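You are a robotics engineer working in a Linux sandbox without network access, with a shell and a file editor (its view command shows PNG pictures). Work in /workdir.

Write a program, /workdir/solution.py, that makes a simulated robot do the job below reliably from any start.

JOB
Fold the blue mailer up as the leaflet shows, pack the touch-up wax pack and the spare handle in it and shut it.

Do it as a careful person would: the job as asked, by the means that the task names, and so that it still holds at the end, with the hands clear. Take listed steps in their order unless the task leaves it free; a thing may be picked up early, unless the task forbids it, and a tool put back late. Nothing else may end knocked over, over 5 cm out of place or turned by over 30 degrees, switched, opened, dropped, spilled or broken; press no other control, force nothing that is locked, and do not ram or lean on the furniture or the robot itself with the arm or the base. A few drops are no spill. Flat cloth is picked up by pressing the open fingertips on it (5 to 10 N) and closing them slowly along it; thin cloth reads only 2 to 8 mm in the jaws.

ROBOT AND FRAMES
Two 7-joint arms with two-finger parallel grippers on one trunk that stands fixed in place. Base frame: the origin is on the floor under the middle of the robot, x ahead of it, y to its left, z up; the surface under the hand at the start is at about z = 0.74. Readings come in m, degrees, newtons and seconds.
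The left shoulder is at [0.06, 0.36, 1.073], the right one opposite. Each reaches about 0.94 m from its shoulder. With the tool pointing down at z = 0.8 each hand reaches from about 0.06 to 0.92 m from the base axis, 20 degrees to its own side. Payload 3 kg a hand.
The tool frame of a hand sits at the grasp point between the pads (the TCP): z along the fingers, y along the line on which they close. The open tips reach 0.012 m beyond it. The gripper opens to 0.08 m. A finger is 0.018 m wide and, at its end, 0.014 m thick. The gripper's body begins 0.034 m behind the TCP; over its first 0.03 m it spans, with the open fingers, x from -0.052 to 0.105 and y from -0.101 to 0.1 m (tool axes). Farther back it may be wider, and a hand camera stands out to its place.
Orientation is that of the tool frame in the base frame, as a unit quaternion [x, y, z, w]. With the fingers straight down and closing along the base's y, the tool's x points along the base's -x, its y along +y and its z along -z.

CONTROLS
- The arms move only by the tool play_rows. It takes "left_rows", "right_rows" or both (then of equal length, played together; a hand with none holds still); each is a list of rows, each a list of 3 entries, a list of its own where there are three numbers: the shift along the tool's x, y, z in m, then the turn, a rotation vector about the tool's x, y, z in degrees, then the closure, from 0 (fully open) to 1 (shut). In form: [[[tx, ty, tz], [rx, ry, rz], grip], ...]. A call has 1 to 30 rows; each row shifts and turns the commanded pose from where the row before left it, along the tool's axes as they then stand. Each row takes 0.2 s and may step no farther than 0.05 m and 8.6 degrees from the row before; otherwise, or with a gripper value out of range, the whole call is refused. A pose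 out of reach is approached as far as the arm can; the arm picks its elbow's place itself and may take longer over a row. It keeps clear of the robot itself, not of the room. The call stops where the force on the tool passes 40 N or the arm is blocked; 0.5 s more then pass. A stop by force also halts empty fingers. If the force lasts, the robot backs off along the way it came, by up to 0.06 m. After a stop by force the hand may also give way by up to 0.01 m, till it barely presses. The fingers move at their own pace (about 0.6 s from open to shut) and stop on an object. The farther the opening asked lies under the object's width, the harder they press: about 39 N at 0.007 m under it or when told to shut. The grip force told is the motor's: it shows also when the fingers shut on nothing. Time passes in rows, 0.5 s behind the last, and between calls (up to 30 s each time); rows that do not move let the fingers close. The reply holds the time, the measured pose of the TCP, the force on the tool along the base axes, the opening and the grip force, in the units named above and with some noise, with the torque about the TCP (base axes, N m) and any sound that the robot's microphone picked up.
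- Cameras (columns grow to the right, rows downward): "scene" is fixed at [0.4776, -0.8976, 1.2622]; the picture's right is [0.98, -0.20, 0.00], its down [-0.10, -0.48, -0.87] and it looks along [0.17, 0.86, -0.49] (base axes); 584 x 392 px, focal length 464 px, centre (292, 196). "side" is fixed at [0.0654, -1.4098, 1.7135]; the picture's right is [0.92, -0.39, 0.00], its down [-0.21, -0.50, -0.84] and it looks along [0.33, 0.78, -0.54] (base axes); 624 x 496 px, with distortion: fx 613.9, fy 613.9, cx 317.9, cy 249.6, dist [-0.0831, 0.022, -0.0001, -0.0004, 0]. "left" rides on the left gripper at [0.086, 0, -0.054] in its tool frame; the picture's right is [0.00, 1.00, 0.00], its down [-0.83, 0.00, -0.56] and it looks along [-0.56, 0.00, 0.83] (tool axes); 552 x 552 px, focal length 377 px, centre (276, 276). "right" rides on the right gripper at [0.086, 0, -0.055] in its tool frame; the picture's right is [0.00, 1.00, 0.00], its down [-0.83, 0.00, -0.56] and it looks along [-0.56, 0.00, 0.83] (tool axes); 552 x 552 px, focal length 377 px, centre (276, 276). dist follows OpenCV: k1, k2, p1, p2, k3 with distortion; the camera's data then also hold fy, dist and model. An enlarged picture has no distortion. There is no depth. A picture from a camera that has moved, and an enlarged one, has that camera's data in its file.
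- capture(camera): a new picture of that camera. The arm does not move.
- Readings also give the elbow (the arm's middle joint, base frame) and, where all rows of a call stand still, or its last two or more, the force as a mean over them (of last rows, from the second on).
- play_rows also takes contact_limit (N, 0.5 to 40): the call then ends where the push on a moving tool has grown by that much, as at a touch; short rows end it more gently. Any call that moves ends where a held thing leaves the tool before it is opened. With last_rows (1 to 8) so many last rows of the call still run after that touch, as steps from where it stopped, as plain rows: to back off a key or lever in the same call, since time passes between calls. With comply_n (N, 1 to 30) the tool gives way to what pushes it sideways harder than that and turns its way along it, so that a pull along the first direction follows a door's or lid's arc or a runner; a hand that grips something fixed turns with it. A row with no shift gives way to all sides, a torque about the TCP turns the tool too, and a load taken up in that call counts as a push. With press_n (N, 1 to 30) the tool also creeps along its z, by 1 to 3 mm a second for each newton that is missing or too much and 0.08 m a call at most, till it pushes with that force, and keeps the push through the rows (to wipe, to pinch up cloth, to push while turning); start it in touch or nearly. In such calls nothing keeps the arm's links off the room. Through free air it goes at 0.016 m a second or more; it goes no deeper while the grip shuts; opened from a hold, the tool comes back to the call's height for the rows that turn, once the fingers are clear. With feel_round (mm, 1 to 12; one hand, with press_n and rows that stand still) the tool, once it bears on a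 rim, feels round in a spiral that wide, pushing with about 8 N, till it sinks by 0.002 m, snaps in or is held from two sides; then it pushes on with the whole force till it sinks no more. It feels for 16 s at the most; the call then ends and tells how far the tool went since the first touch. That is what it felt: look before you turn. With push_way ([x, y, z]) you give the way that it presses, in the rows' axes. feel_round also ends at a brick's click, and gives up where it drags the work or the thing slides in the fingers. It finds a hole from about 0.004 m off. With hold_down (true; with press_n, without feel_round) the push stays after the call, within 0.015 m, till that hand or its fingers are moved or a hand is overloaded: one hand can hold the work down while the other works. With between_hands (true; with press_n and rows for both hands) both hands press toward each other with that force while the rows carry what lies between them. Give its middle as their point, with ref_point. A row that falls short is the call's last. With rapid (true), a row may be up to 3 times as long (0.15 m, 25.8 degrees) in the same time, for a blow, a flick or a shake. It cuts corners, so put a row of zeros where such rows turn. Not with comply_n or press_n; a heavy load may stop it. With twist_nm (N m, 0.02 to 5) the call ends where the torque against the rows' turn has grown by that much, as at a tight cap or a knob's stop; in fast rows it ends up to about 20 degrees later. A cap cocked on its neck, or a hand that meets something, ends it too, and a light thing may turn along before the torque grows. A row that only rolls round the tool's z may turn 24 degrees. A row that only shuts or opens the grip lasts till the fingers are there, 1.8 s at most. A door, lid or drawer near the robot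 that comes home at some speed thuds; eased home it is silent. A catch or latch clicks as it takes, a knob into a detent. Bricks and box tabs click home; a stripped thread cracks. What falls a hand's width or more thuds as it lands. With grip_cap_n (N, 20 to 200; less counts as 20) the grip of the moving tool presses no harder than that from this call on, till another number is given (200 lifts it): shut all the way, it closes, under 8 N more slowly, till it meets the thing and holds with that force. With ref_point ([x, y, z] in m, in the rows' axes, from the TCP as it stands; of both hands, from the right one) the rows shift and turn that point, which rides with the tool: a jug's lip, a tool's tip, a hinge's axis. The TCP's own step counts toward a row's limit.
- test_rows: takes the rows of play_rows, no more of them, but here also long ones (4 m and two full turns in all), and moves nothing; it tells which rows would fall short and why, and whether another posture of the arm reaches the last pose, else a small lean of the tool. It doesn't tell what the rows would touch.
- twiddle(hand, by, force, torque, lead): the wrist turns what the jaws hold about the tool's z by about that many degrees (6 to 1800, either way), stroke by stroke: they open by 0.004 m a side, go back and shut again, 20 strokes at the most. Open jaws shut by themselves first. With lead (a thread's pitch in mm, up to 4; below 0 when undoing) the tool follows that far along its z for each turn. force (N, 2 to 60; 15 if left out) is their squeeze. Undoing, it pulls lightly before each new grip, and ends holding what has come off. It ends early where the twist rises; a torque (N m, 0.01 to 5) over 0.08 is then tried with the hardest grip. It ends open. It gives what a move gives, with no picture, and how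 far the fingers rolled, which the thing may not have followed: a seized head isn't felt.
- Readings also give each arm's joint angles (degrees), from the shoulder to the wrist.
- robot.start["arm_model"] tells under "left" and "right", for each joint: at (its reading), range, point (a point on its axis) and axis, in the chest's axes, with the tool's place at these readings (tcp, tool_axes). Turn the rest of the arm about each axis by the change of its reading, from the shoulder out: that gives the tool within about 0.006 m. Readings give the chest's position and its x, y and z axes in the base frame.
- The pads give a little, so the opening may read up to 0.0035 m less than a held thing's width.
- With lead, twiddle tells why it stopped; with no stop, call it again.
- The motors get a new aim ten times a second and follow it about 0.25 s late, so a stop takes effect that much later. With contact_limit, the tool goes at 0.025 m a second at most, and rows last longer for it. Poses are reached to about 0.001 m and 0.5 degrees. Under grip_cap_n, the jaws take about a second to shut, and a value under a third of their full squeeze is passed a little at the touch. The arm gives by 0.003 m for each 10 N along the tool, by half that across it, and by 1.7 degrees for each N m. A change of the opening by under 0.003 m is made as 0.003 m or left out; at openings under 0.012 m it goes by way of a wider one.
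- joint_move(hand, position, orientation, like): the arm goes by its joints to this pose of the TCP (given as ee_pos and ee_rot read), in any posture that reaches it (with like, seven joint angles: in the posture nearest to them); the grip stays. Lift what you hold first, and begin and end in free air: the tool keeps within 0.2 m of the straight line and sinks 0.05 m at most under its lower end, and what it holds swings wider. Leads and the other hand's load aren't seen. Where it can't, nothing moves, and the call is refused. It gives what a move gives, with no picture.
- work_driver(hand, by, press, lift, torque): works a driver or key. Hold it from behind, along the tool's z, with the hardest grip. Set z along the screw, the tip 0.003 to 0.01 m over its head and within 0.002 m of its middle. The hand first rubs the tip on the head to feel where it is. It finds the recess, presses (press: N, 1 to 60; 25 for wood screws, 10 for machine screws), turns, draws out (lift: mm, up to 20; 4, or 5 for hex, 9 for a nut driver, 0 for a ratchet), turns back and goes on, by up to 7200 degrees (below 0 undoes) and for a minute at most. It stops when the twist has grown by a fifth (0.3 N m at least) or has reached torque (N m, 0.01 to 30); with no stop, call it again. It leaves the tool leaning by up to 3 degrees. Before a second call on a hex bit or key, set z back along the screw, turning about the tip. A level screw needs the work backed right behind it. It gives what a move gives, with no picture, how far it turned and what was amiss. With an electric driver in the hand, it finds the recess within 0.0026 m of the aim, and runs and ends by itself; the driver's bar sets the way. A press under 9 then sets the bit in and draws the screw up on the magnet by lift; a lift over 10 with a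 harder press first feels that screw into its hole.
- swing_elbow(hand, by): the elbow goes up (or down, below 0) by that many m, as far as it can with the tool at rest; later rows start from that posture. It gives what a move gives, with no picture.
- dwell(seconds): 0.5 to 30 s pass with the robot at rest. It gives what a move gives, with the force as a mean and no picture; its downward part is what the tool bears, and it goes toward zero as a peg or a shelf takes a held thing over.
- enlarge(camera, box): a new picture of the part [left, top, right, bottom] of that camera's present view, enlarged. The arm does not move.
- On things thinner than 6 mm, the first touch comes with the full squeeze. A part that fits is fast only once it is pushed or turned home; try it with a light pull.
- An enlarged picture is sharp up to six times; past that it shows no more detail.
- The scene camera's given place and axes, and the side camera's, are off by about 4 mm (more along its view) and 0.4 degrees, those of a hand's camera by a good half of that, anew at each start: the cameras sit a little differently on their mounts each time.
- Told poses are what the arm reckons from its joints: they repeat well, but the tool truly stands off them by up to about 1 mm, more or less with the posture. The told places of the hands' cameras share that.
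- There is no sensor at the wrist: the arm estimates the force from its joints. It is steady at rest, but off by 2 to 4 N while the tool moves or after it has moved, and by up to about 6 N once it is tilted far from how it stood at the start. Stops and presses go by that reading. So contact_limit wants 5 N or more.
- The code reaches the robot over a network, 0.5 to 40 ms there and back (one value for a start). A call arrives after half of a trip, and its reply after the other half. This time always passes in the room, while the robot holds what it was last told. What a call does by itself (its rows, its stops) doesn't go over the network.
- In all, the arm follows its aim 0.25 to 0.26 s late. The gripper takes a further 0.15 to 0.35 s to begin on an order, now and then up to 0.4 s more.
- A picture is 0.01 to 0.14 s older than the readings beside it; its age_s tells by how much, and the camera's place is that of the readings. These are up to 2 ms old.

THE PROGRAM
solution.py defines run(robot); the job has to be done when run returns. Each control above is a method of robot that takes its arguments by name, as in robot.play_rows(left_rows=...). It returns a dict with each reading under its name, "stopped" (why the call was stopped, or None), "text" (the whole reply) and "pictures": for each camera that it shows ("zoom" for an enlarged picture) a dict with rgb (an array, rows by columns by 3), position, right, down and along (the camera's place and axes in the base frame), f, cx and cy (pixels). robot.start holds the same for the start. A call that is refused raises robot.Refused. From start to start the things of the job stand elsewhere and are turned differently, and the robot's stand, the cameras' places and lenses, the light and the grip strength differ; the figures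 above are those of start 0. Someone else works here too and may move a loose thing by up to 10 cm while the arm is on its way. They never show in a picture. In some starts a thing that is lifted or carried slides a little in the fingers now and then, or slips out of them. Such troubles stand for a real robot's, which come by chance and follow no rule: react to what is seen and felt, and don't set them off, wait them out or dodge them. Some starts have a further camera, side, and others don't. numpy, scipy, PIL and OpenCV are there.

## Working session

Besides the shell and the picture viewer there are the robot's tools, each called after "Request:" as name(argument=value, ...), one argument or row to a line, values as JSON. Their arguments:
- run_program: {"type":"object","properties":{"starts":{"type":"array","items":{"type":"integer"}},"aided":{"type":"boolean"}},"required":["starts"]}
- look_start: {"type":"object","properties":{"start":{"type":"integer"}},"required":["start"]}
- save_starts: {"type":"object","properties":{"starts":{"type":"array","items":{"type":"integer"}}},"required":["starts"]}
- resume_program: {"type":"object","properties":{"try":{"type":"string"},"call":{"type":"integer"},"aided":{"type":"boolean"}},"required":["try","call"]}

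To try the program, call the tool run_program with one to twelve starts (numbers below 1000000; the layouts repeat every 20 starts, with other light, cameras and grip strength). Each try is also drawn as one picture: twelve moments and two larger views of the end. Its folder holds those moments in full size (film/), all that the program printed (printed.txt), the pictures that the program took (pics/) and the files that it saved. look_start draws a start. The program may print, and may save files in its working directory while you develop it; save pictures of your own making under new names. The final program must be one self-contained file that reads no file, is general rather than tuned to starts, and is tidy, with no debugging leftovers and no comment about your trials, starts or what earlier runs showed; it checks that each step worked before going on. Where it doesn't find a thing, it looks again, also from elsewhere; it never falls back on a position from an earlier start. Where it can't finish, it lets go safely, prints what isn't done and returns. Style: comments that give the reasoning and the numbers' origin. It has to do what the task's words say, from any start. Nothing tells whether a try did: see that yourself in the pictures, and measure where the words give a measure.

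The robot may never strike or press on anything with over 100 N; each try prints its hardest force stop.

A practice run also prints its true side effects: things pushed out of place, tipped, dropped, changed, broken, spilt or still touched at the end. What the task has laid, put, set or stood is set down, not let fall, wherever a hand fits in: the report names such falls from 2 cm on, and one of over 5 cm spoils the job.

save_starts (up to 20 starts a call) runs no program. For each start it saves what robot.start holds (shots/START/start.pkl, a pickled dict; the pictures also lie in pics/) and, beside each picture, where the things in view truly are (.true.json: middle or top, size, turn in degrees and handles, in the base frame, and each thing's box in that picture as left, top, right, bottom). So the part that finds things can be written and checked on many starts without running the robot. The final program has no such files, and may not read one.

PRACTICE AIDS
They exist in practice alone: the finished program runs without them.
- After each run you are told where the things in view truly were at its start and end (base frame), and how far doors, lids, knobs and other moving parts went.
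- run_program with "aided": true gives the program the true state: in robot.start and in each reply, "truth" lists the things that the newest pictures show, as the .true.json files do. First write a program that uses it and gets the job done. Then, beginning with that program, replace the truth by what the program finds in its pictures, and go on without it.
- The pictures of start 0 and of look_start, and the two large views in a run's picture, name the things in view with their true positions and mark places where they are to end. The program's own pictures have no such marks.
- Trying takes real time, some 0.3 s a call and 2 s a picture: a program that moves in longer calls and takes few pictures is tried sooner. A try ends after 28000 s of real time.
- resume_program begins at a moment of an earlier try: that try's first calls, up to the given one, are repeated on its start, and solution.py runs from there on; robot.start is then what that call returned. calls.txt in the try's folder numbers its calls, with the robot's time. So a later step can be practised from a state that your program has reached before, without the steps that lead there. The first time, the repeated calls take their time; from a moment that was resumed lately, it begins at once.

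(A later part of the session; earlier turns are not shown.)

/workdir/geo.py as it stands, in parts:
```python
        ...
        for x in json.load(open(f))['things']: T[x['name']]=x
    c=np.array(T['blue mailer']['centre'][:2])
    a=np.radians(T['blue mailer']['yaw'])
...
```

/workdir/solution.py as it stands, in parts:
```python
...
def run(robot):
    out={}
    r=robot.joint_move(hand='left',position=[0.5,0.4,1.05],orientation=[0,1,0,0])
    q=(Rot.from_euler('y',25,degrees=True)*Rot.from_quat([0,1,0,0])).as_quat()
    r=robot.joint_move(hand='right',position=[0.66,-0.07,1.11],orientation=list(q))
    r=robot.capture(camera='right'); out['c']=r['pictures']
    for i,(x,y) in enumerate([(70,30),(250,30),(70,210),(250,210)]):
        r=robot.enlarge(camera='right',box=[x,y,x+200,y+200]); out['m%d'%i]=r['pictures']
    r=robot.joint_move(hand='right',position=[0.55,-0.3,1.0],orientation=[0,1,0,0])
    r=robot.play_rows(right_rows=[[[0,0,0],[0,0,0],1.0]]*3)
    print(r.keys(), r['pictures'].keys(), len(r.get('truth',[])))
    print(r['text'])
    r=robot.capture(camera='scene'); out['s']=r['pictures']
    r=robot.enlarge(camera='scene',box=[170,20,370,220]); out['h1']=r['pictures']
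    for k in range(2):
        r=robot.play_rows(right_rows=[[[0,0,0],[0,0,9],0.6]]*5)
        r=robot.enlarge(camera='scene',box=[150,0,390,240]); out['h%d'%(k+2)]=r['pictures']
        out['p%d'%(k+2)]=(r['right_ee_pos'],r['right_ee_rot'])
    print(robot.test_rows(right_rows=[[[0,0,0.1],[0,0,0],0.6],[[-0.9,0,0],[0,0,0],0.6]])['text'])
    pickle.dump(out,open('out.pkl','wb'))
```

```bash
cd /workdir; cat > tools.py <<'EOF'
"""offline helpers (development only)"""
import cv2,json,glob,numpy as np,os,sys
def load(png):
    c=json.load(open(png[:-4]+'.json'))
    c={k:(np.array(v) if isinstance(v,list) else v) for k,v in c.items()}
    c['rgb']=cv2.imread(png)[:,:,::-1].copy()
    return c
def project(c,P):
    d=np.asarray(P)-c['position']
    z=d@c['along']; x=d@c['right']/z; y=d@c['down']/z
    if 'dist' in c:
        k1,k2,p1,p2,k3=c['dist']; r2=x*x+y*y; f=1+k1*r2+k2*r2*r2+k3*r2**3
        x,y=x*f+2*p1*x*y+p2*(r2+2*x*x),y*f+p1*(r2+2*y*y)+2*p2*x*y
    return np.stack([c['f']*x+c['cx'],c.get('fy',c['f'])*y+c['cy']],-1)
def rectify(c,org,yaw,xs,ys,z):
    X,Y=np.meshgrid(xs,ys); a=np.radians(yaw)
    P=np.stack([org[0]+X*np.cos(a)-Y*np.sin(a),org[1]+X*np.sin(a)+Y*np.cos(a),X*0+z],-1)
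    uv=(project(c,P)-0.5).astype(np.float32)
    return cv2.remap(c['rgb'],uv[...,0],uv[...,1],cv2.INTER_LINEAR)
def last():
    return sorted(glob.glob('runs/*'))[-1]
def sheet(files,out,cols=3,w=None):
    ims=[cv2.imread(f) for f in files]
    H=max(i.shape[0] for i in ims);W=max(i.shape[1] for i in ims)
    T=[]
    for f,i in zip(files,ims):
        t=np.zeros((H,W,3),np.uint8); t[:i.shape[0],:i.shape[1]]=i
        if w: t=cv2.resize(t,(w,int(H*w/W)),interpolation=cv2.INTER_AREA)
        cv2.putText(t,os.path.basename(f)[:-4],(4,16),0,0.55,(0,255,255),1); T.append(t)
    while len(T)%cols: T.append(T[0]*0)
    cv2.imwrite(out,np.vstack([np.hstack(T[i:i+cols]) for i in range(0,len(T),cols)]))
EOF
ls runs/004_start0/pics | tr '\n' ' '; python3 -c "
from tools import *
fs=sorted(glob.glob('runs/004_start0/pics/*zoom.png'))
xs=np.arange(-240,240,1/3)/1000; ys=np.arange(290,-130,-1/3)/1000
o=None
for f in fs[:4]:
    r=rectify(load(f),(0.578,-0.051),-141.8,xs,ys,0.743)
    if o is None:o=r
    else:
        m=(o.min(2)<8)&(r.sum(2)>0); o[m]=r[m]
o=np.clip(o*1.5,0,255).astype(np.uint8)
for x in range(-240,240,20):
    cv2.line(o,((x+240)*3,0),((x+240)*3,10),(255,255,0)); cv2.putText(o,str(x),((x+240)*3-12,24),0,0.4,(255,255,0))
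for y in range(-120,290,20):
    cv2.line(o,(0,(290-y)*3),(10,(290-y)*3),(255,255,0)); cv2.putText(o,str(y),(12,(290-y)*3+4),0,0.4,(255,255,0))
cv2.imwrite('view/rect.png',o[:,:,::-1])
sheet(fs[4:],'view/hand.png',2)
"
```

```text
000_left.json 000_left.png 000_right.json 000_right.png 000_scene.json 000_scene.png 000_side.json 000_side.png 004_right.json 004_right.png 005_zoom.json 005_zoom.png 006_zoom.json 006_zoom.png 007_zoom.json 007_zoom.png 008_zoom.json 008_zoom.png 012_scene.json 012_scene.png 013_zoom.json 013_zoom.png 015_zoom.json 015_zoom.png 
```

View /workdir/view/rect.png

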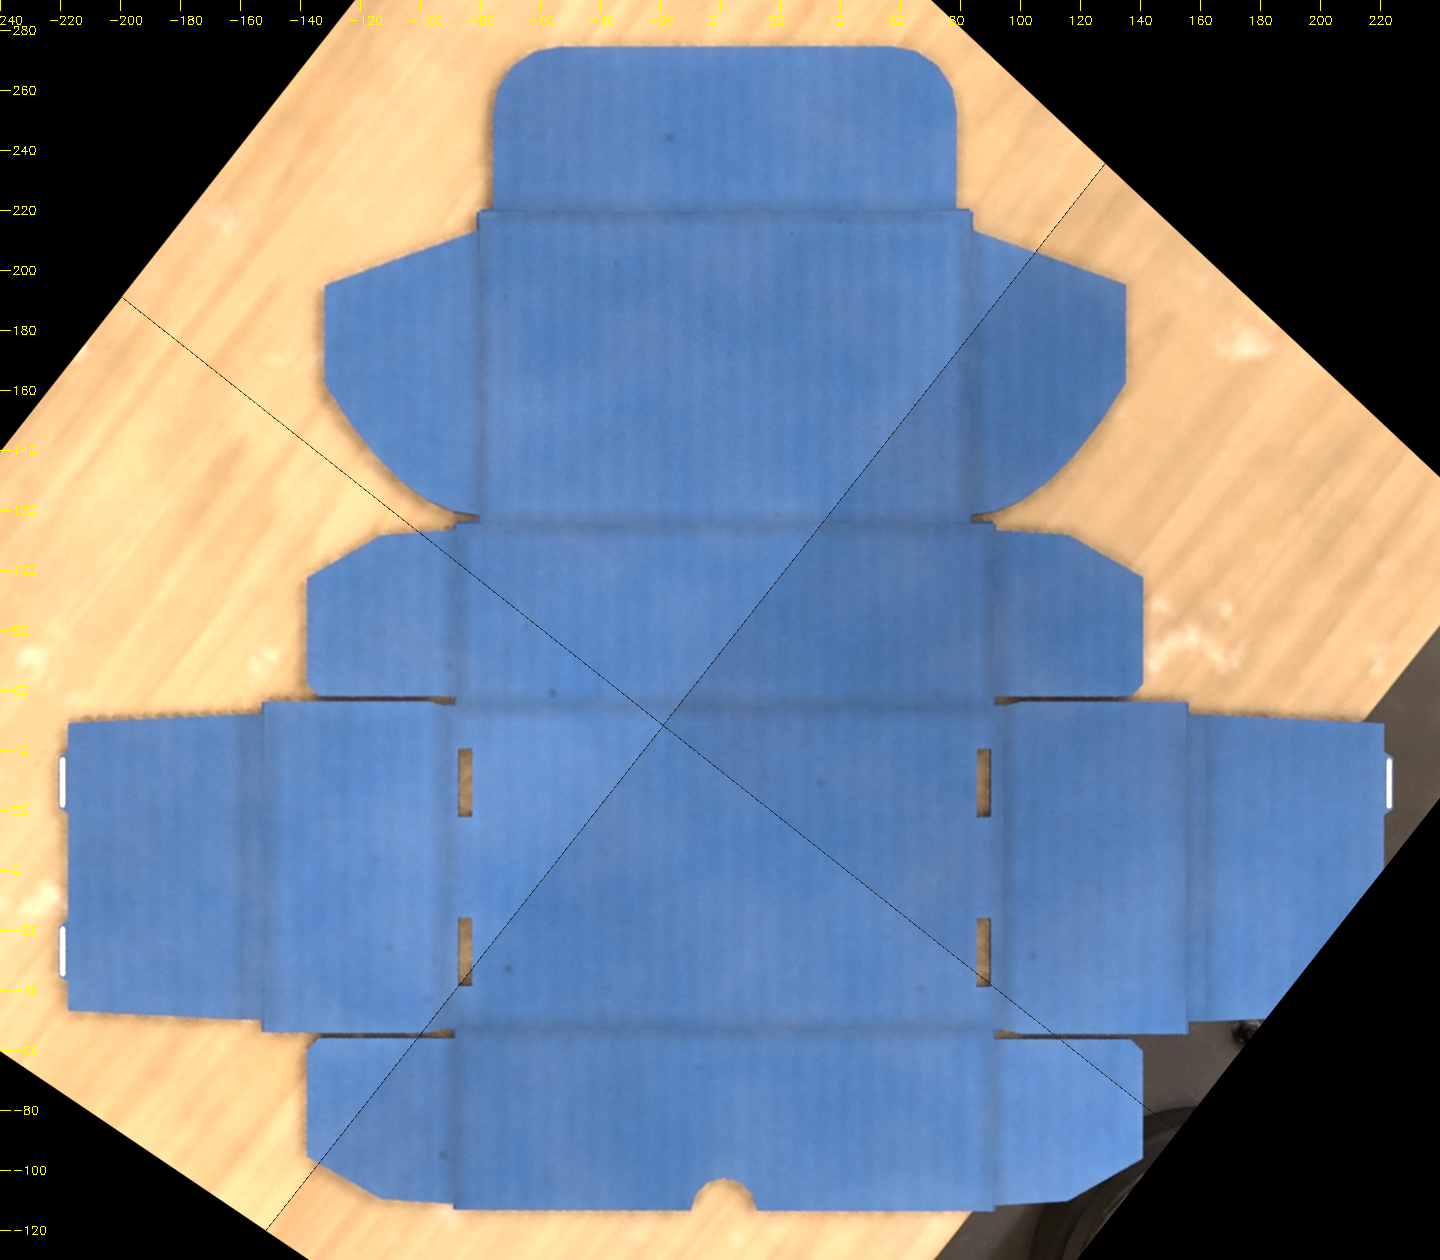

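View /workdir/view/hand.png

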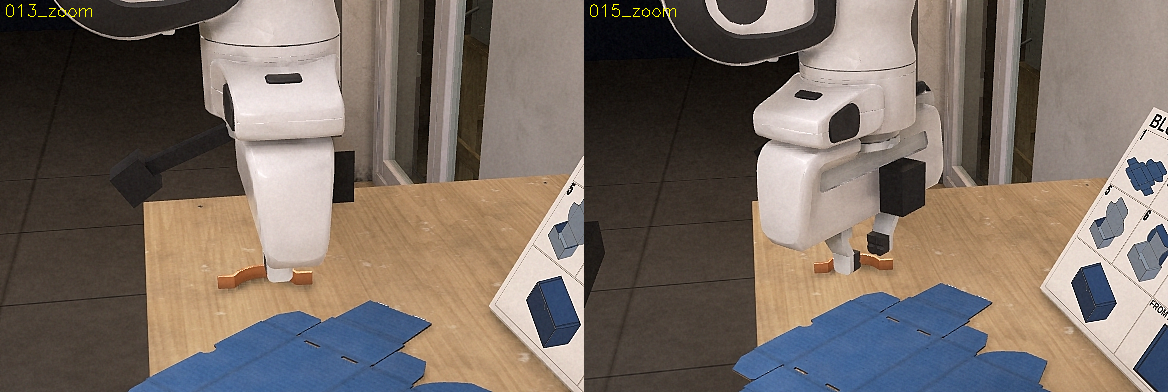

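```bash
cd /workdir; mkdir -p dev
cat > dev/lib.py <<'EOF'
import numpy as np, pickle
from scipy.spatial.transform import Rotation as Rot
np.set_printoptions(precision=1,suppress=True,linewidth=200)
def rx(a): return Rot.from_euler('x',a,degrees=True).as_matrix()
def ry(a): return Rot.from_euler('y',a,degrees=True).as_matrix()
def rz(a): return Rot.from_euler('z',a,degrees=True).as_matrix()
DOWN=np.diag([-1.,1,-1])
def V(*a): return np.array(a,float)
class Rig:
    def __init__(s,robot):
        s.robot=robot; s.r=robot.start; s.cmd={}; s.g={}; s.T={}
        for h in('left','right'):
            s.sync(h); s.g[h]=float(np.clip(1-s.r[h+'_width']/0.08,0,1))
        s.note(s.r)
    def note(s,r):
        if 'left_ee_pos' in r: s.r=r
        s.fresh=set()
        for t in r.get('truth',[]): s.T[t['name'].replace('blue mailer ','')]=t; s.fresh.add(t['name'].replace('blue mailer ',''))
        return r
    def meas(s,h): return np.array(s.r[h+'_ee_pos']),Rot.from_quat(s.r[h+'_ee_rot']).as_matrix()
    def sync(s,h): s.cmd[h]=s.meas(h)
    def F(s,h): return np.array(s.r[h+'_wrist_force'])
    def ang(s,*names): return ' '.join('%s=%.0f%s'%(n,s.T[n]['now'],'' if n in s.fresh else '?') for n in names if n in s.T)
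    def play(s,paths,**kw):
        """paths: hand -> list of (p,R,g), one per row"""
        n=max(len(p) for p in paths.values())
        for i in range(0,n,30):
            args={}
            for h,path in paths.items():
                path=list(path)+[path[-1]]*(n-len(path)); rows=[]; p0,R0=s.cmd[h]
                for p,R,g in path[i:i+30]:
                    rows.append([(R0.T@(p-p0)).tolist(),np.degrees(Rot.from_matrix(R0.T@R).as_rotvec()).tolist(),float(g)]); p0,R0=p,R
                args[h+'_rows']=rows; s.cmd[h]=(p0,R0); s.g[h]=g
            s.note(s.robot.play_rows(**args,**kw))
            if s.r['stopped'] or 'press_n' in kw:
                if s.r['stopped']: print('  STOP',s.r['stopped'])
                for h in paths: s.sync(h)
                if s.r['stopped']: return False
        return True
    def line(s,h,ways,step=0.04,turn=8,start=None):
        p0,R0=start or s.cmd[h]; g=s.g[h]; out=[]
        for w in ways:
            p,R=w[0],w[1]; g=w[2] if len(w)>2 else g
            rv=Rot.from_matrix(R0.T@R).as_rotvec()
            n=max(1,int(np.ceil(max(np.linalg.norm(p-p0)/step,np.degrees(np.linalg.norm(rv))/turn)-1e-9)))
            out+=[(p0+(p-p0)*k/n,R0@Rot.from_rotvec(rv*k/n).as_matrix(),g) for k in range(1,n+1)]
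            p0,R0=p,R
        return out
    def go(s,h,*ways,step=0.04,turn=8,**kw): return s.play({h:s.line(h,ways,step,turn)},**kw)
    def jump(s,h,p,R,**kw):
        s.note(s.robot.joint_move(hand=h,position=list(map(float,p)),orientation=Rot.from_matrix(R).as_quat().tolist(),**kw)); s.sync(h)
    def cap(s,c): return s.note(s.robot.capture(camera=c))['pictures'][c]
    def zoom(s,c,P,half=60):
        cam=s.robot.start['pictures'][c] if c in s.robot.start['pictures'] else s.cap(c)
        d=P-cam['position']; u=cam['f']*d@cam['right']/(d@cam['along'])+cam['cx']; v=cam['f']*d@cam['down']/(d@cam['along'])+cam['cy']
        H,W=cam['rgb'].shape[:2]; hv=half*H/W
        u=np.clip(u,half,W-half); v=np.clip(v,hv,H-hv)
        return s.note(s.robot.enlarge(camera=c,box=[int(u-half),int(v-hv),int(u+half),int(v+hv)]))
class Frame:
    def __init__(s,c,yaw): s.c=V(c[0],c[1],0.74); s.R=rz(yaw); s.yaw=yaw
    def p(s,*a): return s.c+s.R@V(*a)/1000
    def inv(s,p): return (p-s.c)@s.R*1000
EOF
cat > dev/exp1.py <<'EOF'
def run(robot):
    G=Rig(robot); m=G.T['blue mailer']; M=Frame(m['centre'],m['yaw'])
    def tip(p,R): return p-R[:,2]*0.012
    # left holds the lid end of the base
    RL=M.R@rz(90)@ry(0)@DOWN
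    RL=M.R@rx(-30)@rz(-90)@DOWN   # leaning to the back; camera at back
    RL=M.R@ry(-30)@rz(0)@DOWN   # leaning to the left; camera at left
    G.go('left',(tip(M.p(-40,0,100),RL),RL,1.0),(tip(M.p(-40,0,20),RL),RL))
    print('before',M.inv(G.meas('left')[0]),G.F('left'))
    G.go('left',(tip(M.p(-40,0,0),RL),RL),contact_limit=6)
    print('touch',M.inv(G.meas('left')[0]),G.F('left'))
    G.play({'left':[G.cmd['left']+(1.0,)]*5},press_n=12,hold_down=True)
    print('hold',M.inv(G.meas('left')[0]),G.F('left')); print(G.r['text'][-300:])
    # right: table height
    RR=M.R@rz(90)@DOWN
    G.go('right',(tip(M.p(250,0,100),RR),RR,1.0),(tip(M.p(250,0,8),RR),RR))
    for z in (3,2,1,0.5,0,-0.5,-1,-2,-2,3):
        G.go('right',(tip(M.p(250,0,z),RR),RR)); print(z,M.inv(G.meas('right')[0]),G.F('right'),G.F('left'))
    G.go('right',(tip(M.p(250,0,0.5),RR),RR))
    for x in (236,232,231,230,229,228,227,226,225):
        G.go('right',(tip(M.p(x,0,0.5),RR),RR)); print(x,M.inv(G.meas('right')[0]),G.F('right')@M.R,G.F('left')@M.R)
    G.zoom('scene',M.p(200,0,0),80)
    for a in (1,2,4,6,9,12,16,20):
        r=np.radians(a); G.go('right',(tip(M.p(93+6+126*np.cos(r),0,0.5+126*np.sin(r)),RR),RR))
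        print(a,M.inv(G.meas('right')[0]),G.F('right')@M.R,G.F('left')@M.R,G.ang('right outer wall','right wall top','right inner wall'))
    G.zoom('scene',M.p(200,0,0),80)
    print(G.ang('right outer wall','right wall top','right inner wall'),G.T['blue mailer'])
EOF
cat dev/lib.py dev/exp1.py > solution.py
```

```text
(no output)
```

Request:
run_program(
  starts=[4],
  aided=true,
)

```text
start 4: the program ran to its end; ended at 30 s after 34 calls; force stops 0; side effects: spares box is still touched; spares box right inner is still touched; picture: runs/005_start4/film.png
truly, at the start (base frame, m): blue mailer middle [0.612, -0.032, 0.741], turned -85.0 degrees; touch-up wax pack middle [0.696, -0.341, 0.749], turned 76.0 degrees; blue mailer inside top [0.616, -0.032, 0.743], turned -85.0 degrees; spare handle middle [0.811, 0.152, 0.749], turned -1.0 degrees; blue mailer left inner wall middle [0.597, 0.158, 0.741], turned to 0.0 degrees (shut 90.0, open 0.0); blue mailer left wall top middle [0.599, 0.125, 0.741], turned to 0.0 degrees (shut 90.0, open 0.0); blue mailer left outer wall middle [0.602, 0.092, 0.741], turned to -0.0 degrees (shut 90.0, open 0.0); blue mailer left front ear middle [0.52, 0.074, 0.741], turned to -0.0 degrees (shut 90.0, open 0.0); blue mailer left back ear middle [0.686, 0.088, 0.741], turned to 0.0 degrees (shut 90.0, open 0.0); blue mailer front wall middle [0.528, -0.039, 0.741], turned to 0.0 degrees (shut 90.0, open 0.0); blue mailer left lid wing middle [0.771, 0.086, 0.741], turned to 0.0 degrees (shut 90.0, open 0.0); blue mailer back wall middle [0.697, -0.025, 0.741], turned to -0.0 degrees (shut 90.0, open 0.0); blue mailer lid middle [0.779, -0.018, 0.741], turned to -0.0 degrees (shut 90.0, open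 0.0); blue mailer right front ear middle [0.539, -0.152, 0.741], turned to -0.0 degrees (shut 90.0, open 0.0); blue mailer right outer wall middle [0.622, -0.156, 0.741], turned to -0.0 degrees (shut 90.0, open 0.0); blue mailer right back ear middle [0.704, -0.139, 0.741], turned to 0.0 degrees (shut 90.0, open 0.0)
truly, at the end (base frame, m): blue mailer middle [0.614, -0.026, 0.741], turned -85.0 degrees; touch-up wax pack middle [0.696, -0.341, 0.749], turned 76.0 degrees; blue mailer inside top [0.618, -0.026, 0.743], turned -85.0 degrees; spare handle middle [0.811, 0.152, 0.749], turned -1.0 degrees; blue mailer right inner wall middle [0.629, -0.211, 0.77], turned to 9.2 degrees (shut 90.0, open 0.0); blue mailer right wall top middle [0.626, -0.182, 0.754], turned to 9.9 degrees (shut 90.0, open 0.0); blue mailer left outer wall middle [0.604, 0.097, 0.742], turned to 0.0 degrees (shut 90.0, open 0.0); blue mailer front wall middle [0.53, -0.033, 0.742], turned to 0.0 degrees (shut 90.0, open 0.0); blue mailer back wall middle [0.698, -0.02, 0.742], turned to 0.0 degrees (shut 90.0, open 0.0); blue mailer left front ear middle [0.522, 0.08, 0.742], turned to 0.0 degrees (shut 90.0, open 0.0); blue mailer right outer wall middle [0.624, -0.149, 0.747], turned to 10.7 degrees (shut 90.0, open 0.0); blue mailer left back ear middle [0.688, 0.094, 0.742], turned to 0.0 degrees (shut 90.0, open 0.0); blue mailer left wall top middle [0.602, 0.131, 0.742], turned to -0.0 degrees (shut 90.0, open 0.0); blue mailer right front ear middle [0.54, -0.146, 0.742], turned to 0.0 degrees (shut 90.0, open 0.0); blue mailer right back ear middle [0.706, -0.133, 0.742], turned to 0.0 degrees (shut 90.0, open 0.0); blue mailer left inner wall middle [0.599, 0.164, 0.742],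 turned to -0.0 degrees (shut 90.0, open 0.0)
truly, parts that move: blue mailer left inner wall turns from 90 (shut) to 0 (open) degrees: 0 at the start, 0 to 0 on the way, -0 at the end; blue mailer left wall top turns from 90 (shut) to 0 (open) degrees: 0 at the start, 0 to 0 on the way, -0 at the end; blue mailer left outer wall turns from 90 (shut) to 0 (open) degrees: -0 at the start, -0 to -0 on the way, 0 at the end; blue mailer left front ear turns from 90 (shut) to 0 (open) degrees: -0 at the start, -0 to -0 on the way, 0 at the end; blue mailer left back ear turns from 90 (shut) to 0 (open) degrees: 0 at the start, 0 to 0 on the way, 0 at the end; blue mailer front wall turns from 90 (shut) to 0 (open) degrees: 0 at the start, 0 to 0 on the way, 0 at the end; blue mailer left lid wing turns from 90 (shut) to 0 (open) degrees: 0 at the start, 0 to 0 on the way, 0 at the end; blue mailer back wall turns from 90 (shut) to 0 (open) degrees: -0 at the start, -0 to -0 on the way, 0 at the end
4.1   1.   18.4] [-1.6  5.  12.7]
_gripper_force: 0.2
right_joint angles: [-48.6, -16.7, 0.8, 147.8, 0.3, 48.9, -48.1]
right_elbow: [0.0529, -0.3502, 1.3991]
left joints allow a turn about the tool's z of: [180.0, -230.0]
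chest position: [-0.0004, -0.0001, 1.073]
chest axes: [[1.0, 0.0, 0.0003], [0.0, 1.0, 0.0], [-0.0003, 0.0, 1.0]]
3 [250.7   0.5  14.7] [ 1.6 -1.3  0.4] [-0.2  3.7 10.7]
2 [250.3   0.2  14.2] [-0.3 -0.9  0. ] [-0.1  3.9 10.8]
1 [250.2   0.1  13.2] [-0.7 -2.7 -1.4] [-0.3  4.2 10.9]
0.5 [250.1  -0.2  12.3] [ 0.2 -1.5 -1.4] [ 0.   3.8 10.4]
0 [250.1  -0.1  12.4] [ 0.2 -1.5 -1.6] [-0.1  4.  10.7]
-0.5 [250.1  -0.1  12.2] [-0.1 -1.4  0.4] [ 0.   3.9 10.6]
-1 [250.1  -0.1  12.2] [ 0.3 -1.4  0.6] [ 0.   3.9 10.6]
-2 [250.1  -0.1  12.2] [-0.9 -1.6  3.4] [ 0.1  3.9 10.5]
-2 [250.1  -0.1  12.2] [-0.9 -1.7  3.5] [ 0.2  3.8 10.5]
3 [250.1  -0.3  14.2] [-0.5 -1.1 -2.4] [ 0.2  3.6 10.3]
236 [236.8   0.1  12.4] [0.3 1.4 2.1] [-2.6  1.8 11.7]
232 [234.6   0.3  12.8] [6.3 1.5 0.8] [-3.4  1.2 11.9]
231 [234.1   0.6  13. ] [7.  0.6 1.4] [-4.5  0.1 12.8]
230 [233.2   0.4  13.1] [ 8.1  2.2 -0.7] [-5.3 -0.4 10.8]
229 [233.1   0.4  13.1] [ 9.4  2.  -0.6] [-5.9  0.2 10.1]
228 [232.4   0.4  13.1] [ 9.5  1.9 -0.9] [-5.7 -0.7 10.8]
227 [230.5   0.3  13. ] [ 8.8  1.9 -2.2] [-6.4 -1.3 11. ]
226 [230.4   0.3  12.8] [9.2 0.4 0. ] [-6.5 -1.3 10.8]
225 [229.2   0.2  12.9] [ 7.   0.2 -0.8] [-4.4  0.8  9.1]
1 [228.4   0.2  15.2] [ 5.7  0.  -1.9] [-6.6 -0.4 10.9] right outer wall=1 right wall top=0 right inner wall=0
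2 [228.2   0.3  17.3] [ 6.4 -1.1 -1.3] [-6.3 -0.4 10.8] right outer wall=1 right wall top=1 right inner wall=1
4 [227.8   0.5  21.7] [4.9 1.1 0.8] [-6.7 -0.6 10.9] right outer wall=2 right wall top=2 right inner wall=2
6 [227.   0.  26.] [ 6.   0.6 -0.1] [-5.7 -1.1  9.3] right outer wall=3 right wall top=4 right inner wall=3
9 [225.2   0.6  32.7] [ 5.1  0.6 -2.8] [-6.2 -0.4 10.6] right outer wall=4 right wall top=6 right inner wall=5
12 [224.1   0.1  39.2] [ 3.7  1.1 -1.5] [-5.9 -0.1 10.7] right outer wall=6 right wall top=6 right inner wall=5
16 [221.8  -0.   47.4] [ 2.5  2.2 -1.3] [-6.  -0.3 10.6] right outer wall=9 right wall top=8 right inner wall=7
20 [218.3   0.1  55.9] [ 2.8  1.2 -1.1] [-5.4  0.5 10.1] right outer wall=11 right wall top=10 right inner wall=9
right outer wall=11 right wall top=10 right inner wall=9 {'name': 'blue mailer', 'centre': [0.614, -0.026, 0.741], 'size': [0.186, 0.108, 0.003], 'yaw': -85.0, 'tilt': 0, 'foot_top_z': [0.74, 0.743]}
```

```bash
cd /workdir; head -8 runs/005_start4/printed.txt; python3 -c "
from tools import *
sheet(sorted(glob.glob(last()+'/pics/*zoom.png'))+[sorted(glob.glob(last()+'/film/*'))[-1]],'view/a.png',3,w=500)"
```

```text
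before [-45.5  -0.4  30.8] [0.1 2.  2.8]
  STOP stopped in row 1 (left hand): the force on the tool changed by as much as was asked; the commanded pose now lies on the row's line, as far along as the tool got
touch [-46.2  -0.2  18.3] [1.9 0.8 2.7]
hold [-44.1   1.   18.4] [-1.6  5.  12.7]
_gripper_force: 0.2
right_joint angles: [-48.6, -16.7, 0.8, 147.8, 0.3, 48.9, -48.1]
right_elbow: [0.0529, -0.3502, 1.3991]
left joints allow a turn about the tool's z of: [180.0, -230.0]
```

View /workdir/view/a.png

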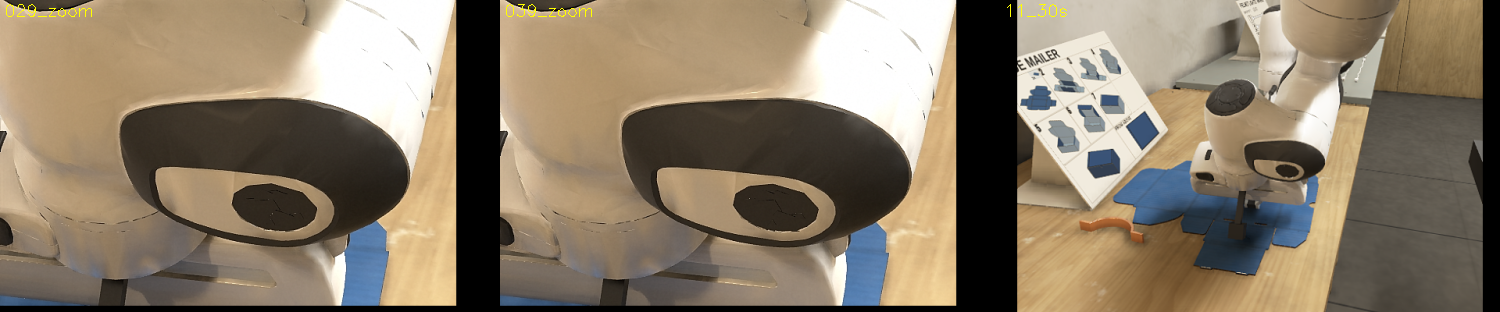

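```bash
cd /workdir; cat >> dev/lib.py <<'EOF'
_log=open('log.txt','w')
def print(*a):
    _log.write(' '.join(str(x) for x in a)+'\n'); _log.flush()
def hand(az,lean=0,to=0):
    """tool x (camera side) toward azimuth az; wrist leaning by lean toward azimuth to"""
    return rz(to)@ry(lean)@rz(-to)@rz(az+180)@DOWN
def tip(p,R): return p-R[:,2]*0.012
EOF
cat > dev/exp2.py <<'EOF'
def run(robot):
    G=Rig(robot); m=G.T['blue mailer']; M=Frame(m['centre'],m['yaw'])
    RR=M.R@hand(-90,45,90)
    G.go('right',(tip(M.p(0,40,150),RR),RR,1.0),(tip(M.p(0,40,20),RR),RR))
    G.go('right',(tip(M.p(0,40,9.4-5),RR),RR),step=0.005)
    print('hold',M.inv(G.meas('right')[0]),G.F('right')@M.R)
    RL=M.R@hand(-90)
    G.go('left',(tip(M.p(40,-135,150),RL),RL,1.0),(tip(M.p(40,-135,10),RL),RL))
    G.go('left',(tip(M.p(40,-135,0.3),RL),RL),step=0.005)
    G.cap('left')
    def st(a): print(a,M.inv(G.meas('left')[0]),G.F('left')@M.R,G.F('right')@M.R,G.ang('front wall','left front ear','back wall'),G.T['blue mailer']['centre'],G.T['blue mailer']['tilt'])
    for y in (-126,-124,-123,-122):
        G.go('left',(tip(M.p(40,y,0.3),RL),RL)); st(y)
    for a in (5,10,15,20,25,30,35,40,45,50):
        r=np.radians(a); G.go('left',(tip(M.p(40,-54-9-59*np.cos(r),0.3+59*np.sin(r)),RL),RL)); st(a)
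    G.cap('left')
    G.go('left',(tip(M.p(40,-140,45),RL),RL)); st('rel')
    G.note(robot.dwell(seconds=5)); st('5s')
    G.cap('left')
    RL=M.R@hand(90,45,-90)
    G.go('left',(tip(M.p(40,-150,100),RL),M.R@hand(-90)),(tip(M.p(40,-150,100),RL),M.R@hand(180)),(tip(M.p(40,-150,100),RL),RL))
    G.cap('left');st('x')
    G.cap('side')
EOF
cat dev/lib.py dev/exp2.py > solution.py
```

```text
(no output)
```

Request:
run_program(
  starts=[1],
  aided=true,
)

```text
start 1: the program ran to its end; ended at 33 s after 26 calls; force stops 0; side effects: spares box is still touched; picture: runs/006_start1/film.png
truly, at the start (base frame, m): blue mailer middle [0.618, 0.028, 0.741], turned -172.0 degrees; touch-up wax pack middle [0.531, -0.268, 0.749], turned -47.0 degrees; blue mailer inside top [0.618, 0.025, 0.743], turned -172.0 degrees; spare handle middle [0.684, 0.35, 0.749], turned 131.0 degrees; blue mailer lid middle [0.643, -0.137, 0.741], turned to -0.0 degrees (shut 90.0, open 0.0); blue mailer tuck flap middle [0.654, -0.216, 0.741], turned to -0.0 degrees (shut 90.0, open 0.0); blue mailer right lid wing middle [0.539, -0.153, 0.741], turned to 0.0 degrees (shut 90.0, open 0.0); blue mailer back wall middle [0.63, -0.055, 0.741], turned to -0.0 degrees (shut 90.0, open 0.0); blue mailer left lid wing middle [0.746, -0.122, 0.741], turned to 0.0 degrees (shut 90.0, open 0.0); blue mailer right back ear middle [0.518, -0.07, 0.741], turned to 0.0 degrees (shut 90.0, open 0.0); blue mailer right front ear middle [0.493, 0.094, 0.741], turned to -0.0 degrees (shut 90.0, open 0.0); blue mailer front wall middle [0.606, 0.112, 0.741], turned to 0.0 degrees (shut 90.0, open 0.0); blue mailer left back ear middle [0.743, -0.037, 0.741], turned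 to 0.0 degrees (shut 90.0, open 0.0); blue mailer right outer wall middle [0.495, 0.01, 0.741], turned to -0.0 degrees (shut 90.0, open 0.0); blue mailer right wall top middle [0.462, 0.005, 0.741], turned to -0.0 degrees (shut 90.0, open 0.0); blue mailer left front ear middle [0.718, 0.127, 0.741], turned to -0.0 degrees (shut 90.0, open 0.0)
truly, at the end (base frame, m): blue mailer middle [0.618, 0.029, 0.741], turned -171.0 degrees; touch-up wax pack middle [0.531, -0.268, 0.749], turned -47.0 degrees; blue mailer inside top [0.619, 0.025, 0.743], turned -171.0 degrees; spare handle middle [0.684, 0.35, 0.749], turned 131.0 degrees; blue mailer back wall middle [0.631, -0.055, 0.741], turned to 0.0 degrees (shut 90.0, open 0.0); blue mailer right back ear middle [0.518, -0.07, 0.742], turned to 0.0 degrees (shut 90.0, open 0.0); blue mailer lid middle [0.643, -0.137, 0.742], turned to 0.0 degrees (shut 90.0, open 0.0); blue mailer left back ear middle [0.743, -0.037, 0.742], turned to 0.0 degrees (shut 90.0, open 0.0); blue mailer right outer wall middle [0.496, 0.01, 0.742], turned to 0.1 degrees (shut 90.0, open 0.0); blue mailer front wall middle [0.606, 0.112, 0.742], turned to 1.2 degrees (shut 90.0, open 0.0); blue mailer left outer wall middle [0.741, 0.047, 0.742], turned to 0.0 degrees (shut 90.0, open 0.0); blue mailer right front ear middle [0.494, 0.094, 0.742], turned to -0.0 degrees (shut 90.0, open 0.0); blue mailer right lid wing middle [0.54, -0.153, 0.742], turned to 0.0 degrees (shut 90.0, open 0.0); blue mailer left lid wing middle [0.747, -0.122, 0.742], turned to 0.0 degrees (shut 90.0, open 0.0); blue mailer right wall top middle [0.462, 0.005, 0.742], turned to -0.0 degrees (shut 90.0, open 0.0); blue mailer left wall top middle [0.775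, 0.052, 0.742], turned to -0.0 degrees (shut 90.0, open 0.0)
truly, parts that move: blue mailer lid turns from 90 (shut) to 0 (open) degrees: -0 at the start, -0 to -0 on the way, 0 at the end; blue mailer tuck flap turns from 90 (shut) to 0 (open) degrees: -0 at the start, -0 to -0 on the way, -0 at the end; blue mailer right lid wing turns from 90 (shut) to 0 (open) degrees: 0 at the start, 0 to 0 on the way, 0 at the end; blue mailer back wall turns from 90 (shut) to 0 (open) degrees: -0 at the start, -0 to 0.7 on the way, 0 at the end; blue mailer left lid wing turns from 90 (shut) to 0 (open) degrees: 0 at the start, 0 to 0 on the way, 0 at the end; blue mailer right back ear turns from 90 (shut) to 0 (open) degrees: 0 at the start, 0 to 0 on the way, 0 at the end; blue mailer right front ear turns from 90 (shut) to 0 (open) degrees: -0 at the start, -0 to -0 on the way, -0 at the end; blue mailer front wall turns from 90 (shut) to 0 (open) degrees: 0 at the start, 0 to 2.1 on the way, 1.2 at the end
```

```bash
cd /workdir; cat > show.sh <<'EOF'
#!/bin/bash
# show.sh [cols] [width] : log of the last run and a sheet of its own pictures in view/a.png
d=$(ls -d runs/* | tail -1); cat $d/log.txt 2>/dev/null | cut -c1-220
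python3 -c "
from tools import *
fs=[f for f in sorted(glob.glob('$d/pics/*.png')) if '/000_' not in f]
if fs: sheet(fs,'view/a.png',${1:-3},w=${2:-480})"
EOF
chmod +x show.sh; ./show.sh
```

```text
hold [-0.5 48.9 18.3] [ 3.8  0.7 10.1]
-126 [  40.4 -126.7   12.1] [ 0.8 -2.1 -0.3] [ 3.6  0.3 10.3] front wall=-0 left front ear=0 back wall=0 [0.618, 0.029, 0.741] 0
-124 [  40.3 -124.5   12.2] [ 1.6 -1.9 -0.2] [ 3.8  0.6 10.5] front wall=-0 left front ear=0 back wall=0 [0.618, 0.029, 0.741] 0
-123 [  40.3 -124.4   12.1] [ 1.7 -4.7  0. ] [ 3.7  0.7 10.2] front wall=-0 left front ear=0 back wall=0 [0.618, 0.029, 0.741] 0
-122 [  40.2 -124.3   12.1] [ 2.4 -7.1  0.6] [3.6 0.6 9.9] front wall=-0 left front ear=0 back wall=0 [0.618, 0.029, 0.741] 0
5 [  40.  -123.9   16.3] [ 1.8 -5.1 -2.6] [ 3.7  0.7 10.2] front wall=2 left front ear=0 back wall=1 [0.618, 0.029, 0.742] 1
10 [  40.  -121.8   22.1] [ 1.1 -0.1 -1.6] [3.3 0.4 9.8] front wall=1 left front ear=-0 back wall=-0 [0.618, 0.029, 0.741] 0
15 [  40.3 -119.9   27.1] [ 0.6 -0.4 -1.2] [ 3.4  0.5 10.1] front wall=1 left front ear=-0 back wall=-0 [0.618, 0.029, 0.741] 0
20 [  40.  -119.4   31.9] [ 0.4 -0.8 -1.5] [ 3.3  0.4 10. ] front wall=1 left front ear=-0 back wall=-0 [0.618, 0.029, 0.741] 0
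25 [  40.2 -116.7   37.2] [-0.4 -0.7 -1.6] [ 3.4  0.5 10.3] front wall=1 left front ear=-0 back wall=-0 [0.618, 0.029, 0.741] 0
30 [  40.1 -114.4   42.2] [-0.1 -2.  -1.3] [ 3.3  0.4 10.1] front wall=1 left front ear=-0 back wall=-0 [0.618, 0.029, 0.741] 0
35 [  40.4 -111.8   46.4] [ 0.8 -1.1 -1.3] [ 3.7  0.7 10.6] front wall=1 left front ear=-0 back wall=-0 [0.618, 0.029, 0.741] 0
40 [  40.3 -108.3   49.7] [ 0.8 -1.2 -1.5] [3.5 0.5 9.9] front wall=1 left front ear=-0 back wall=-0 [0.618, 0.029, 0.741] 0
45 [  40.2 -105.3   53.8] [ 0.2 -2.1 -1.8] [3.1 0.2 9.7] front wall=1 left front ear=-0 back wall=-0 [0.618, 0.029, 0.741] 0
50 [  39.7 -101.2   57.6] [ 0.4 -1.7 -2.1] [ 3.3  0.3 10.2] front wall=1 left front ear=-0 back wall=-0 [0.618, 0.029, 0.741] 0
rel [  40.  -139.6   56.9] [ 0.8 -1.8 -0.8] [ 3.7  0.2 10.5] front wall=1 left front ear=-0? back wall=-0 [0.618, 0.029, 0.741] 0
5s [  40.  -139.6   56.9] [ 0.8 -1.8 -0.8] [ 3.7  0.2 10.5] front wall=1 left front ear=-0? back wall=-0 [0.618, 0.029, 0.741] 0
x [  41.  -157.2  108.8] [-0.7 -1.2  0.2] [ 3.5  0.7 10.1] front wall=1 left front ear=-0? back wall=0 [0.618, 0.029, 0.741] 0
```

View /workdir/view/a.png

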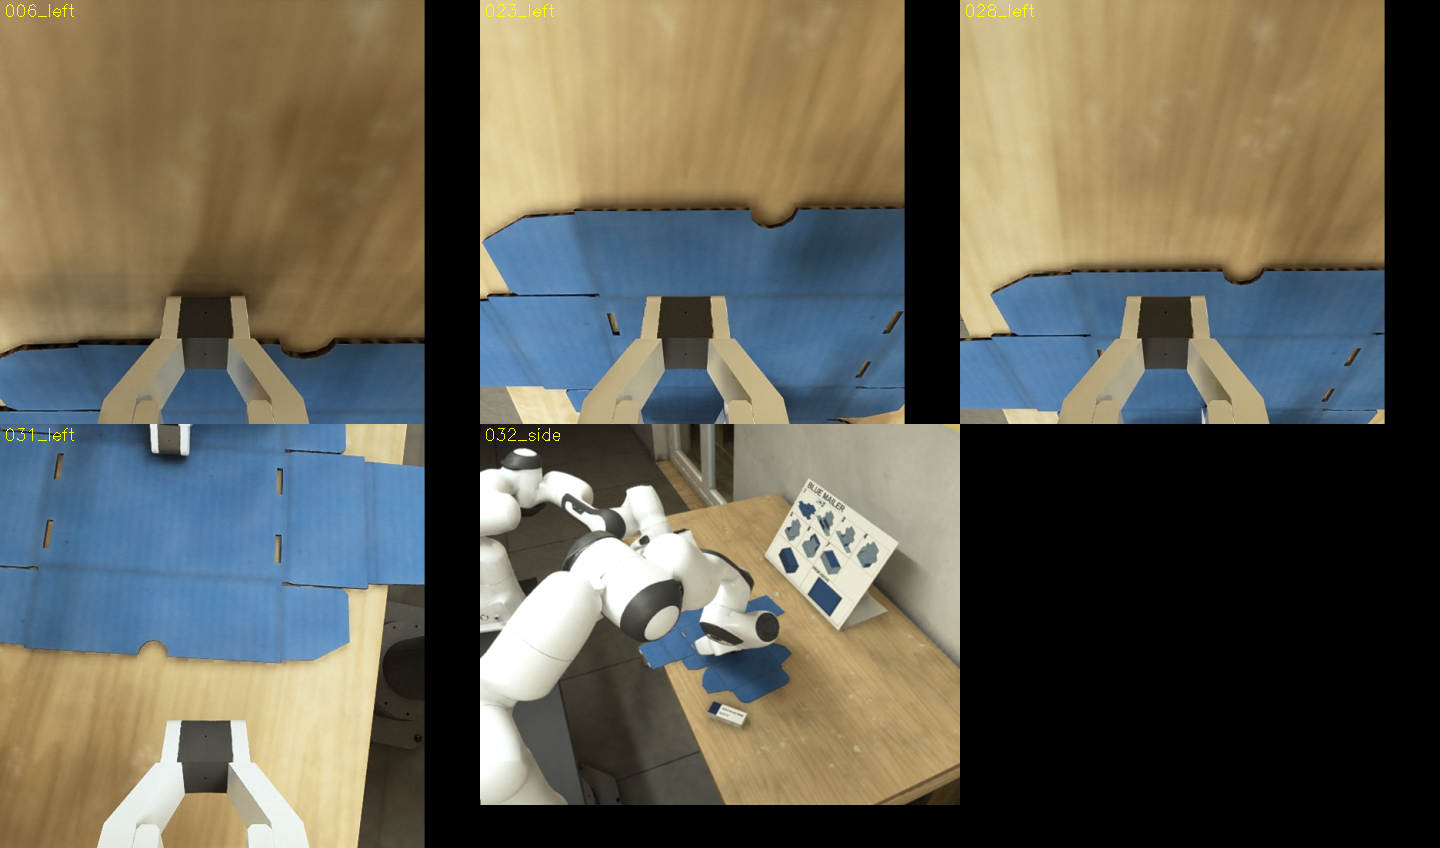

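```bash
cd /workdir; cat > dev/exp2.py <<'EOF'
def run(robot):
    G=Rig(robot); m=G.T['blue mailer']; M=Frame(m['centre'],m['yaw'])
    RR=M.R@hand(-90,45,90)
    G.go('right',(tip(M.p(0,-15,150),RR),RR,1.0),(tip(M.p(0,-15,20),RR),RR))
    G.go('right',(tip(M.p(0,-15,9.4-8),RR),RR),step=0.005)
    print('hold',M.inv(G.meas('right')[0]),G.F('right')@M.R)
    RL=M.R@hand(-90,3,-90)
    G.go('left',(tip(M.p(40,-135,150),RL),RL,1.0),(tip(M.p(40,-135,10),RL),RL))
    G.go('left',(tip(M.p(40,-135,0.5),RL),RL),step=0.005)
    G.cap('left')
    def st(a): print(a,M.inv(G.meas('left')[0]),G.F('left')@M.R,G.F('right')@M.R,G.ang('front wall','back wall'),G.T['blue mailer']['centre'],G.T['blue mailer']['tilt'])
    for y in (-126,-123,-121,-119):
        G.go('left',(tip(M.p(40,y,0.5),RL),RL)); st(y)
    for a in (2,4,6,8,10,15,20,25,30,35,40,45,50):
        r=np.radians(a); G.go('left',(tip(M.p(40,-54-4.5-60.5*np.cos(r),0.5+60.5*np.sin(r)),RL),RL)); st(a)
    G.go('left',(tip(M.p(40,-140,45),RL),RL)); st('rel')
    G.note(robot.dwell(seconds=5)); st('5s')
    G.cap('left')
EOF
cat dev/lib.py dev/exp2.py > solution.py
```

```text
(no output)
```

Request:
run_program(
  starts=[1],
  aided=true,
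)

```text
start 1: the program ran to its end; ended at 29 s after 25 calls; force stops 0; side effects: spares box is still touched; picture: runs/007_start1/film.png
truly, at the start (base frame, m): blue mailer middle [0.618, 0.028, 0.741], turned -172.0 degrees; touch-up wax pack middle [0.531, -0.268, 0.749], turned -47.0 degrees; blue mailer inside top [0.618, 0.025, 0.743], turned -172.0 degrees; spare handle middle [0.684, 0.35, 0.749], turned 131.0 degrees; blue mailer lid middle [0.643, -0.137, 0.741], turned to -0.0 degrees (shut 90.0, open 0.0); blue mailer tuck flap middle [0.654, -0.216, 0.741], turned to -0.0 degrees (shut 90.0, open 0.0); blue mailer right lid wing middle [0.539, -0.153, 0.741], turned to 0.0 degrees (shut 90.0, open 0.0); blue mailer back wall middle [0.63, -0.055, 0.741], turned to -0.0 degrees (shut 90.0, open 0.0); blue mailer left lid wing middle [0.746, -0.122, 0.741], turned to 0.0 degrees (shut 90.0, open 0.0); blue mailer right back ear middle [0.518, -0.07, 0.741], turned to 0.0 degrees (shut 90.0, open 0.0); blue mailer right front ear middle [0.493, 0.094, 0.741], turned to -0.0 degrees (shut 90.0, open 0.0); blue mailer front wall middle [0.606, 0.112, 0.741], turned to 0.0 degrees (shut 90.0, open 0.0); blue mailer left back ear middle [0.743, -0.037, 0.741], turned to 0.0 degrees (shut 90.0, open 0.0); blue mailer right outer wall middle [0.495, 0.01, 0.741], turned to -0.0 degrees (shut 90.0, open 0.0); blue mailer right wall top middle [0.462, 0.005, 0.741], turned to -0.0 degrees (shut 90.0, open 0.0); blue mailer left front ear middle [0.718, 0.127, 0.741], turned to -0.0 degrees (shut 90.0, open 0.0)
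truly, at the end (base frame, m): blue mailer middle [0.619, 0.027, 0.741], turned -171.0 degrees; touch-up wax pack middle [0.531, -0.268, 0.749], turned -47.0 degrees; blue mailer inside top [0.62, 0.023, 0.743], turned -171.0 degrees; spare handle middle [0.684, 0.35, 0.749], turned 131.0 degrees; blue mailer front wall middle [0.606, 0.111, 0.742], turned to 1.3 degrees (shut 90.0, open 0.0); blue mailer back wall middle [0.633, -0.056, 0.742], turned to 0.0 degrees (shut 90.0, open 0.0); blue mailer right front ear middle [0.494, 0.092, 0.742], turned to 0.0 degrees (shut 90.0, open 0.0); blue mailer right outer wall middle [0.497, 0.008, 0.742], turned to 0.0 degrees (shut 90.0, open 0.0); blue mailer left outer wall middle [0.742, 0.047, 0.742], turned to 0.0 degrees (shut 90.0, open 0.0); blue mailer left front ear middle [0.719, 0.127, 0.742], turned to 0.0 degrees (shut 90.0, open 0.0); blue mailer right back ear middle [0.52, -0.073, 0.742], turned to 0.0 degrees (shut 90.0, open 0.0); blue mailer left back ear middle [0.745, -0.037, 0.742], turned to 0.0 degrees (shut 90.0, open 0.0); blue mailer right wall top middle [0.463, 0.003, 0.742], turned to -0.0 degrees (shut 90.0, open 0.0); blue mailer left wall top middle [0.775, 0.052, 0.742], turned to -0.0 degrees (shut 90.0, open 0.0); blue mailer lid middle [0.646, -0.138, 0.742], turned to -0.0 degrees (shut 90.0, open 0.0); blue mailer right inner wall middle [0.431, -0.003, 0.742], turned to -0.0 degrees (shut 90.0, open 0.0)
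truly, parts that move: blue mailer lid turns from 90 (shut) to 0 (open) degrees: -0 at the start, -0 to -0 on the way, -0 at the end; blue mailer tuck flap turns from 90 (shut) to 0 (open) degrees: -0 at the start, -0 to -0 on the way, -0 at the end; blue mailer right lid wing turns from 90 (shut) to 0 (open) degrees: 0 at the start, 0 to 0 on the way, 0 at the end; blue mailer back wall turns from 90 (shut) to 0 (open) degrees: -0 at the start, -0 to -0 on the way, 0 at the end; blue mailer left lid wing turns from 90 (shut) to 0 (open) degrees: 0 at the start, 0 to 0 on the way, 0 at the end; blue mailer right back ear turns from 90 (shut) to 0 (open) degrees: 0 at the start, 0 to 0 on the way, 0 at the end; blue mailer right front ear turns from 90 (shut) to 0 (open) degrees: -0 at the start, -0 to -0 on the way, 0 at the end; blue mailer front wall turns from 90 (shut) to 0 (open) degrees: 0 at the start, 0 to 2.1 on the way, 1.3 at the end
```

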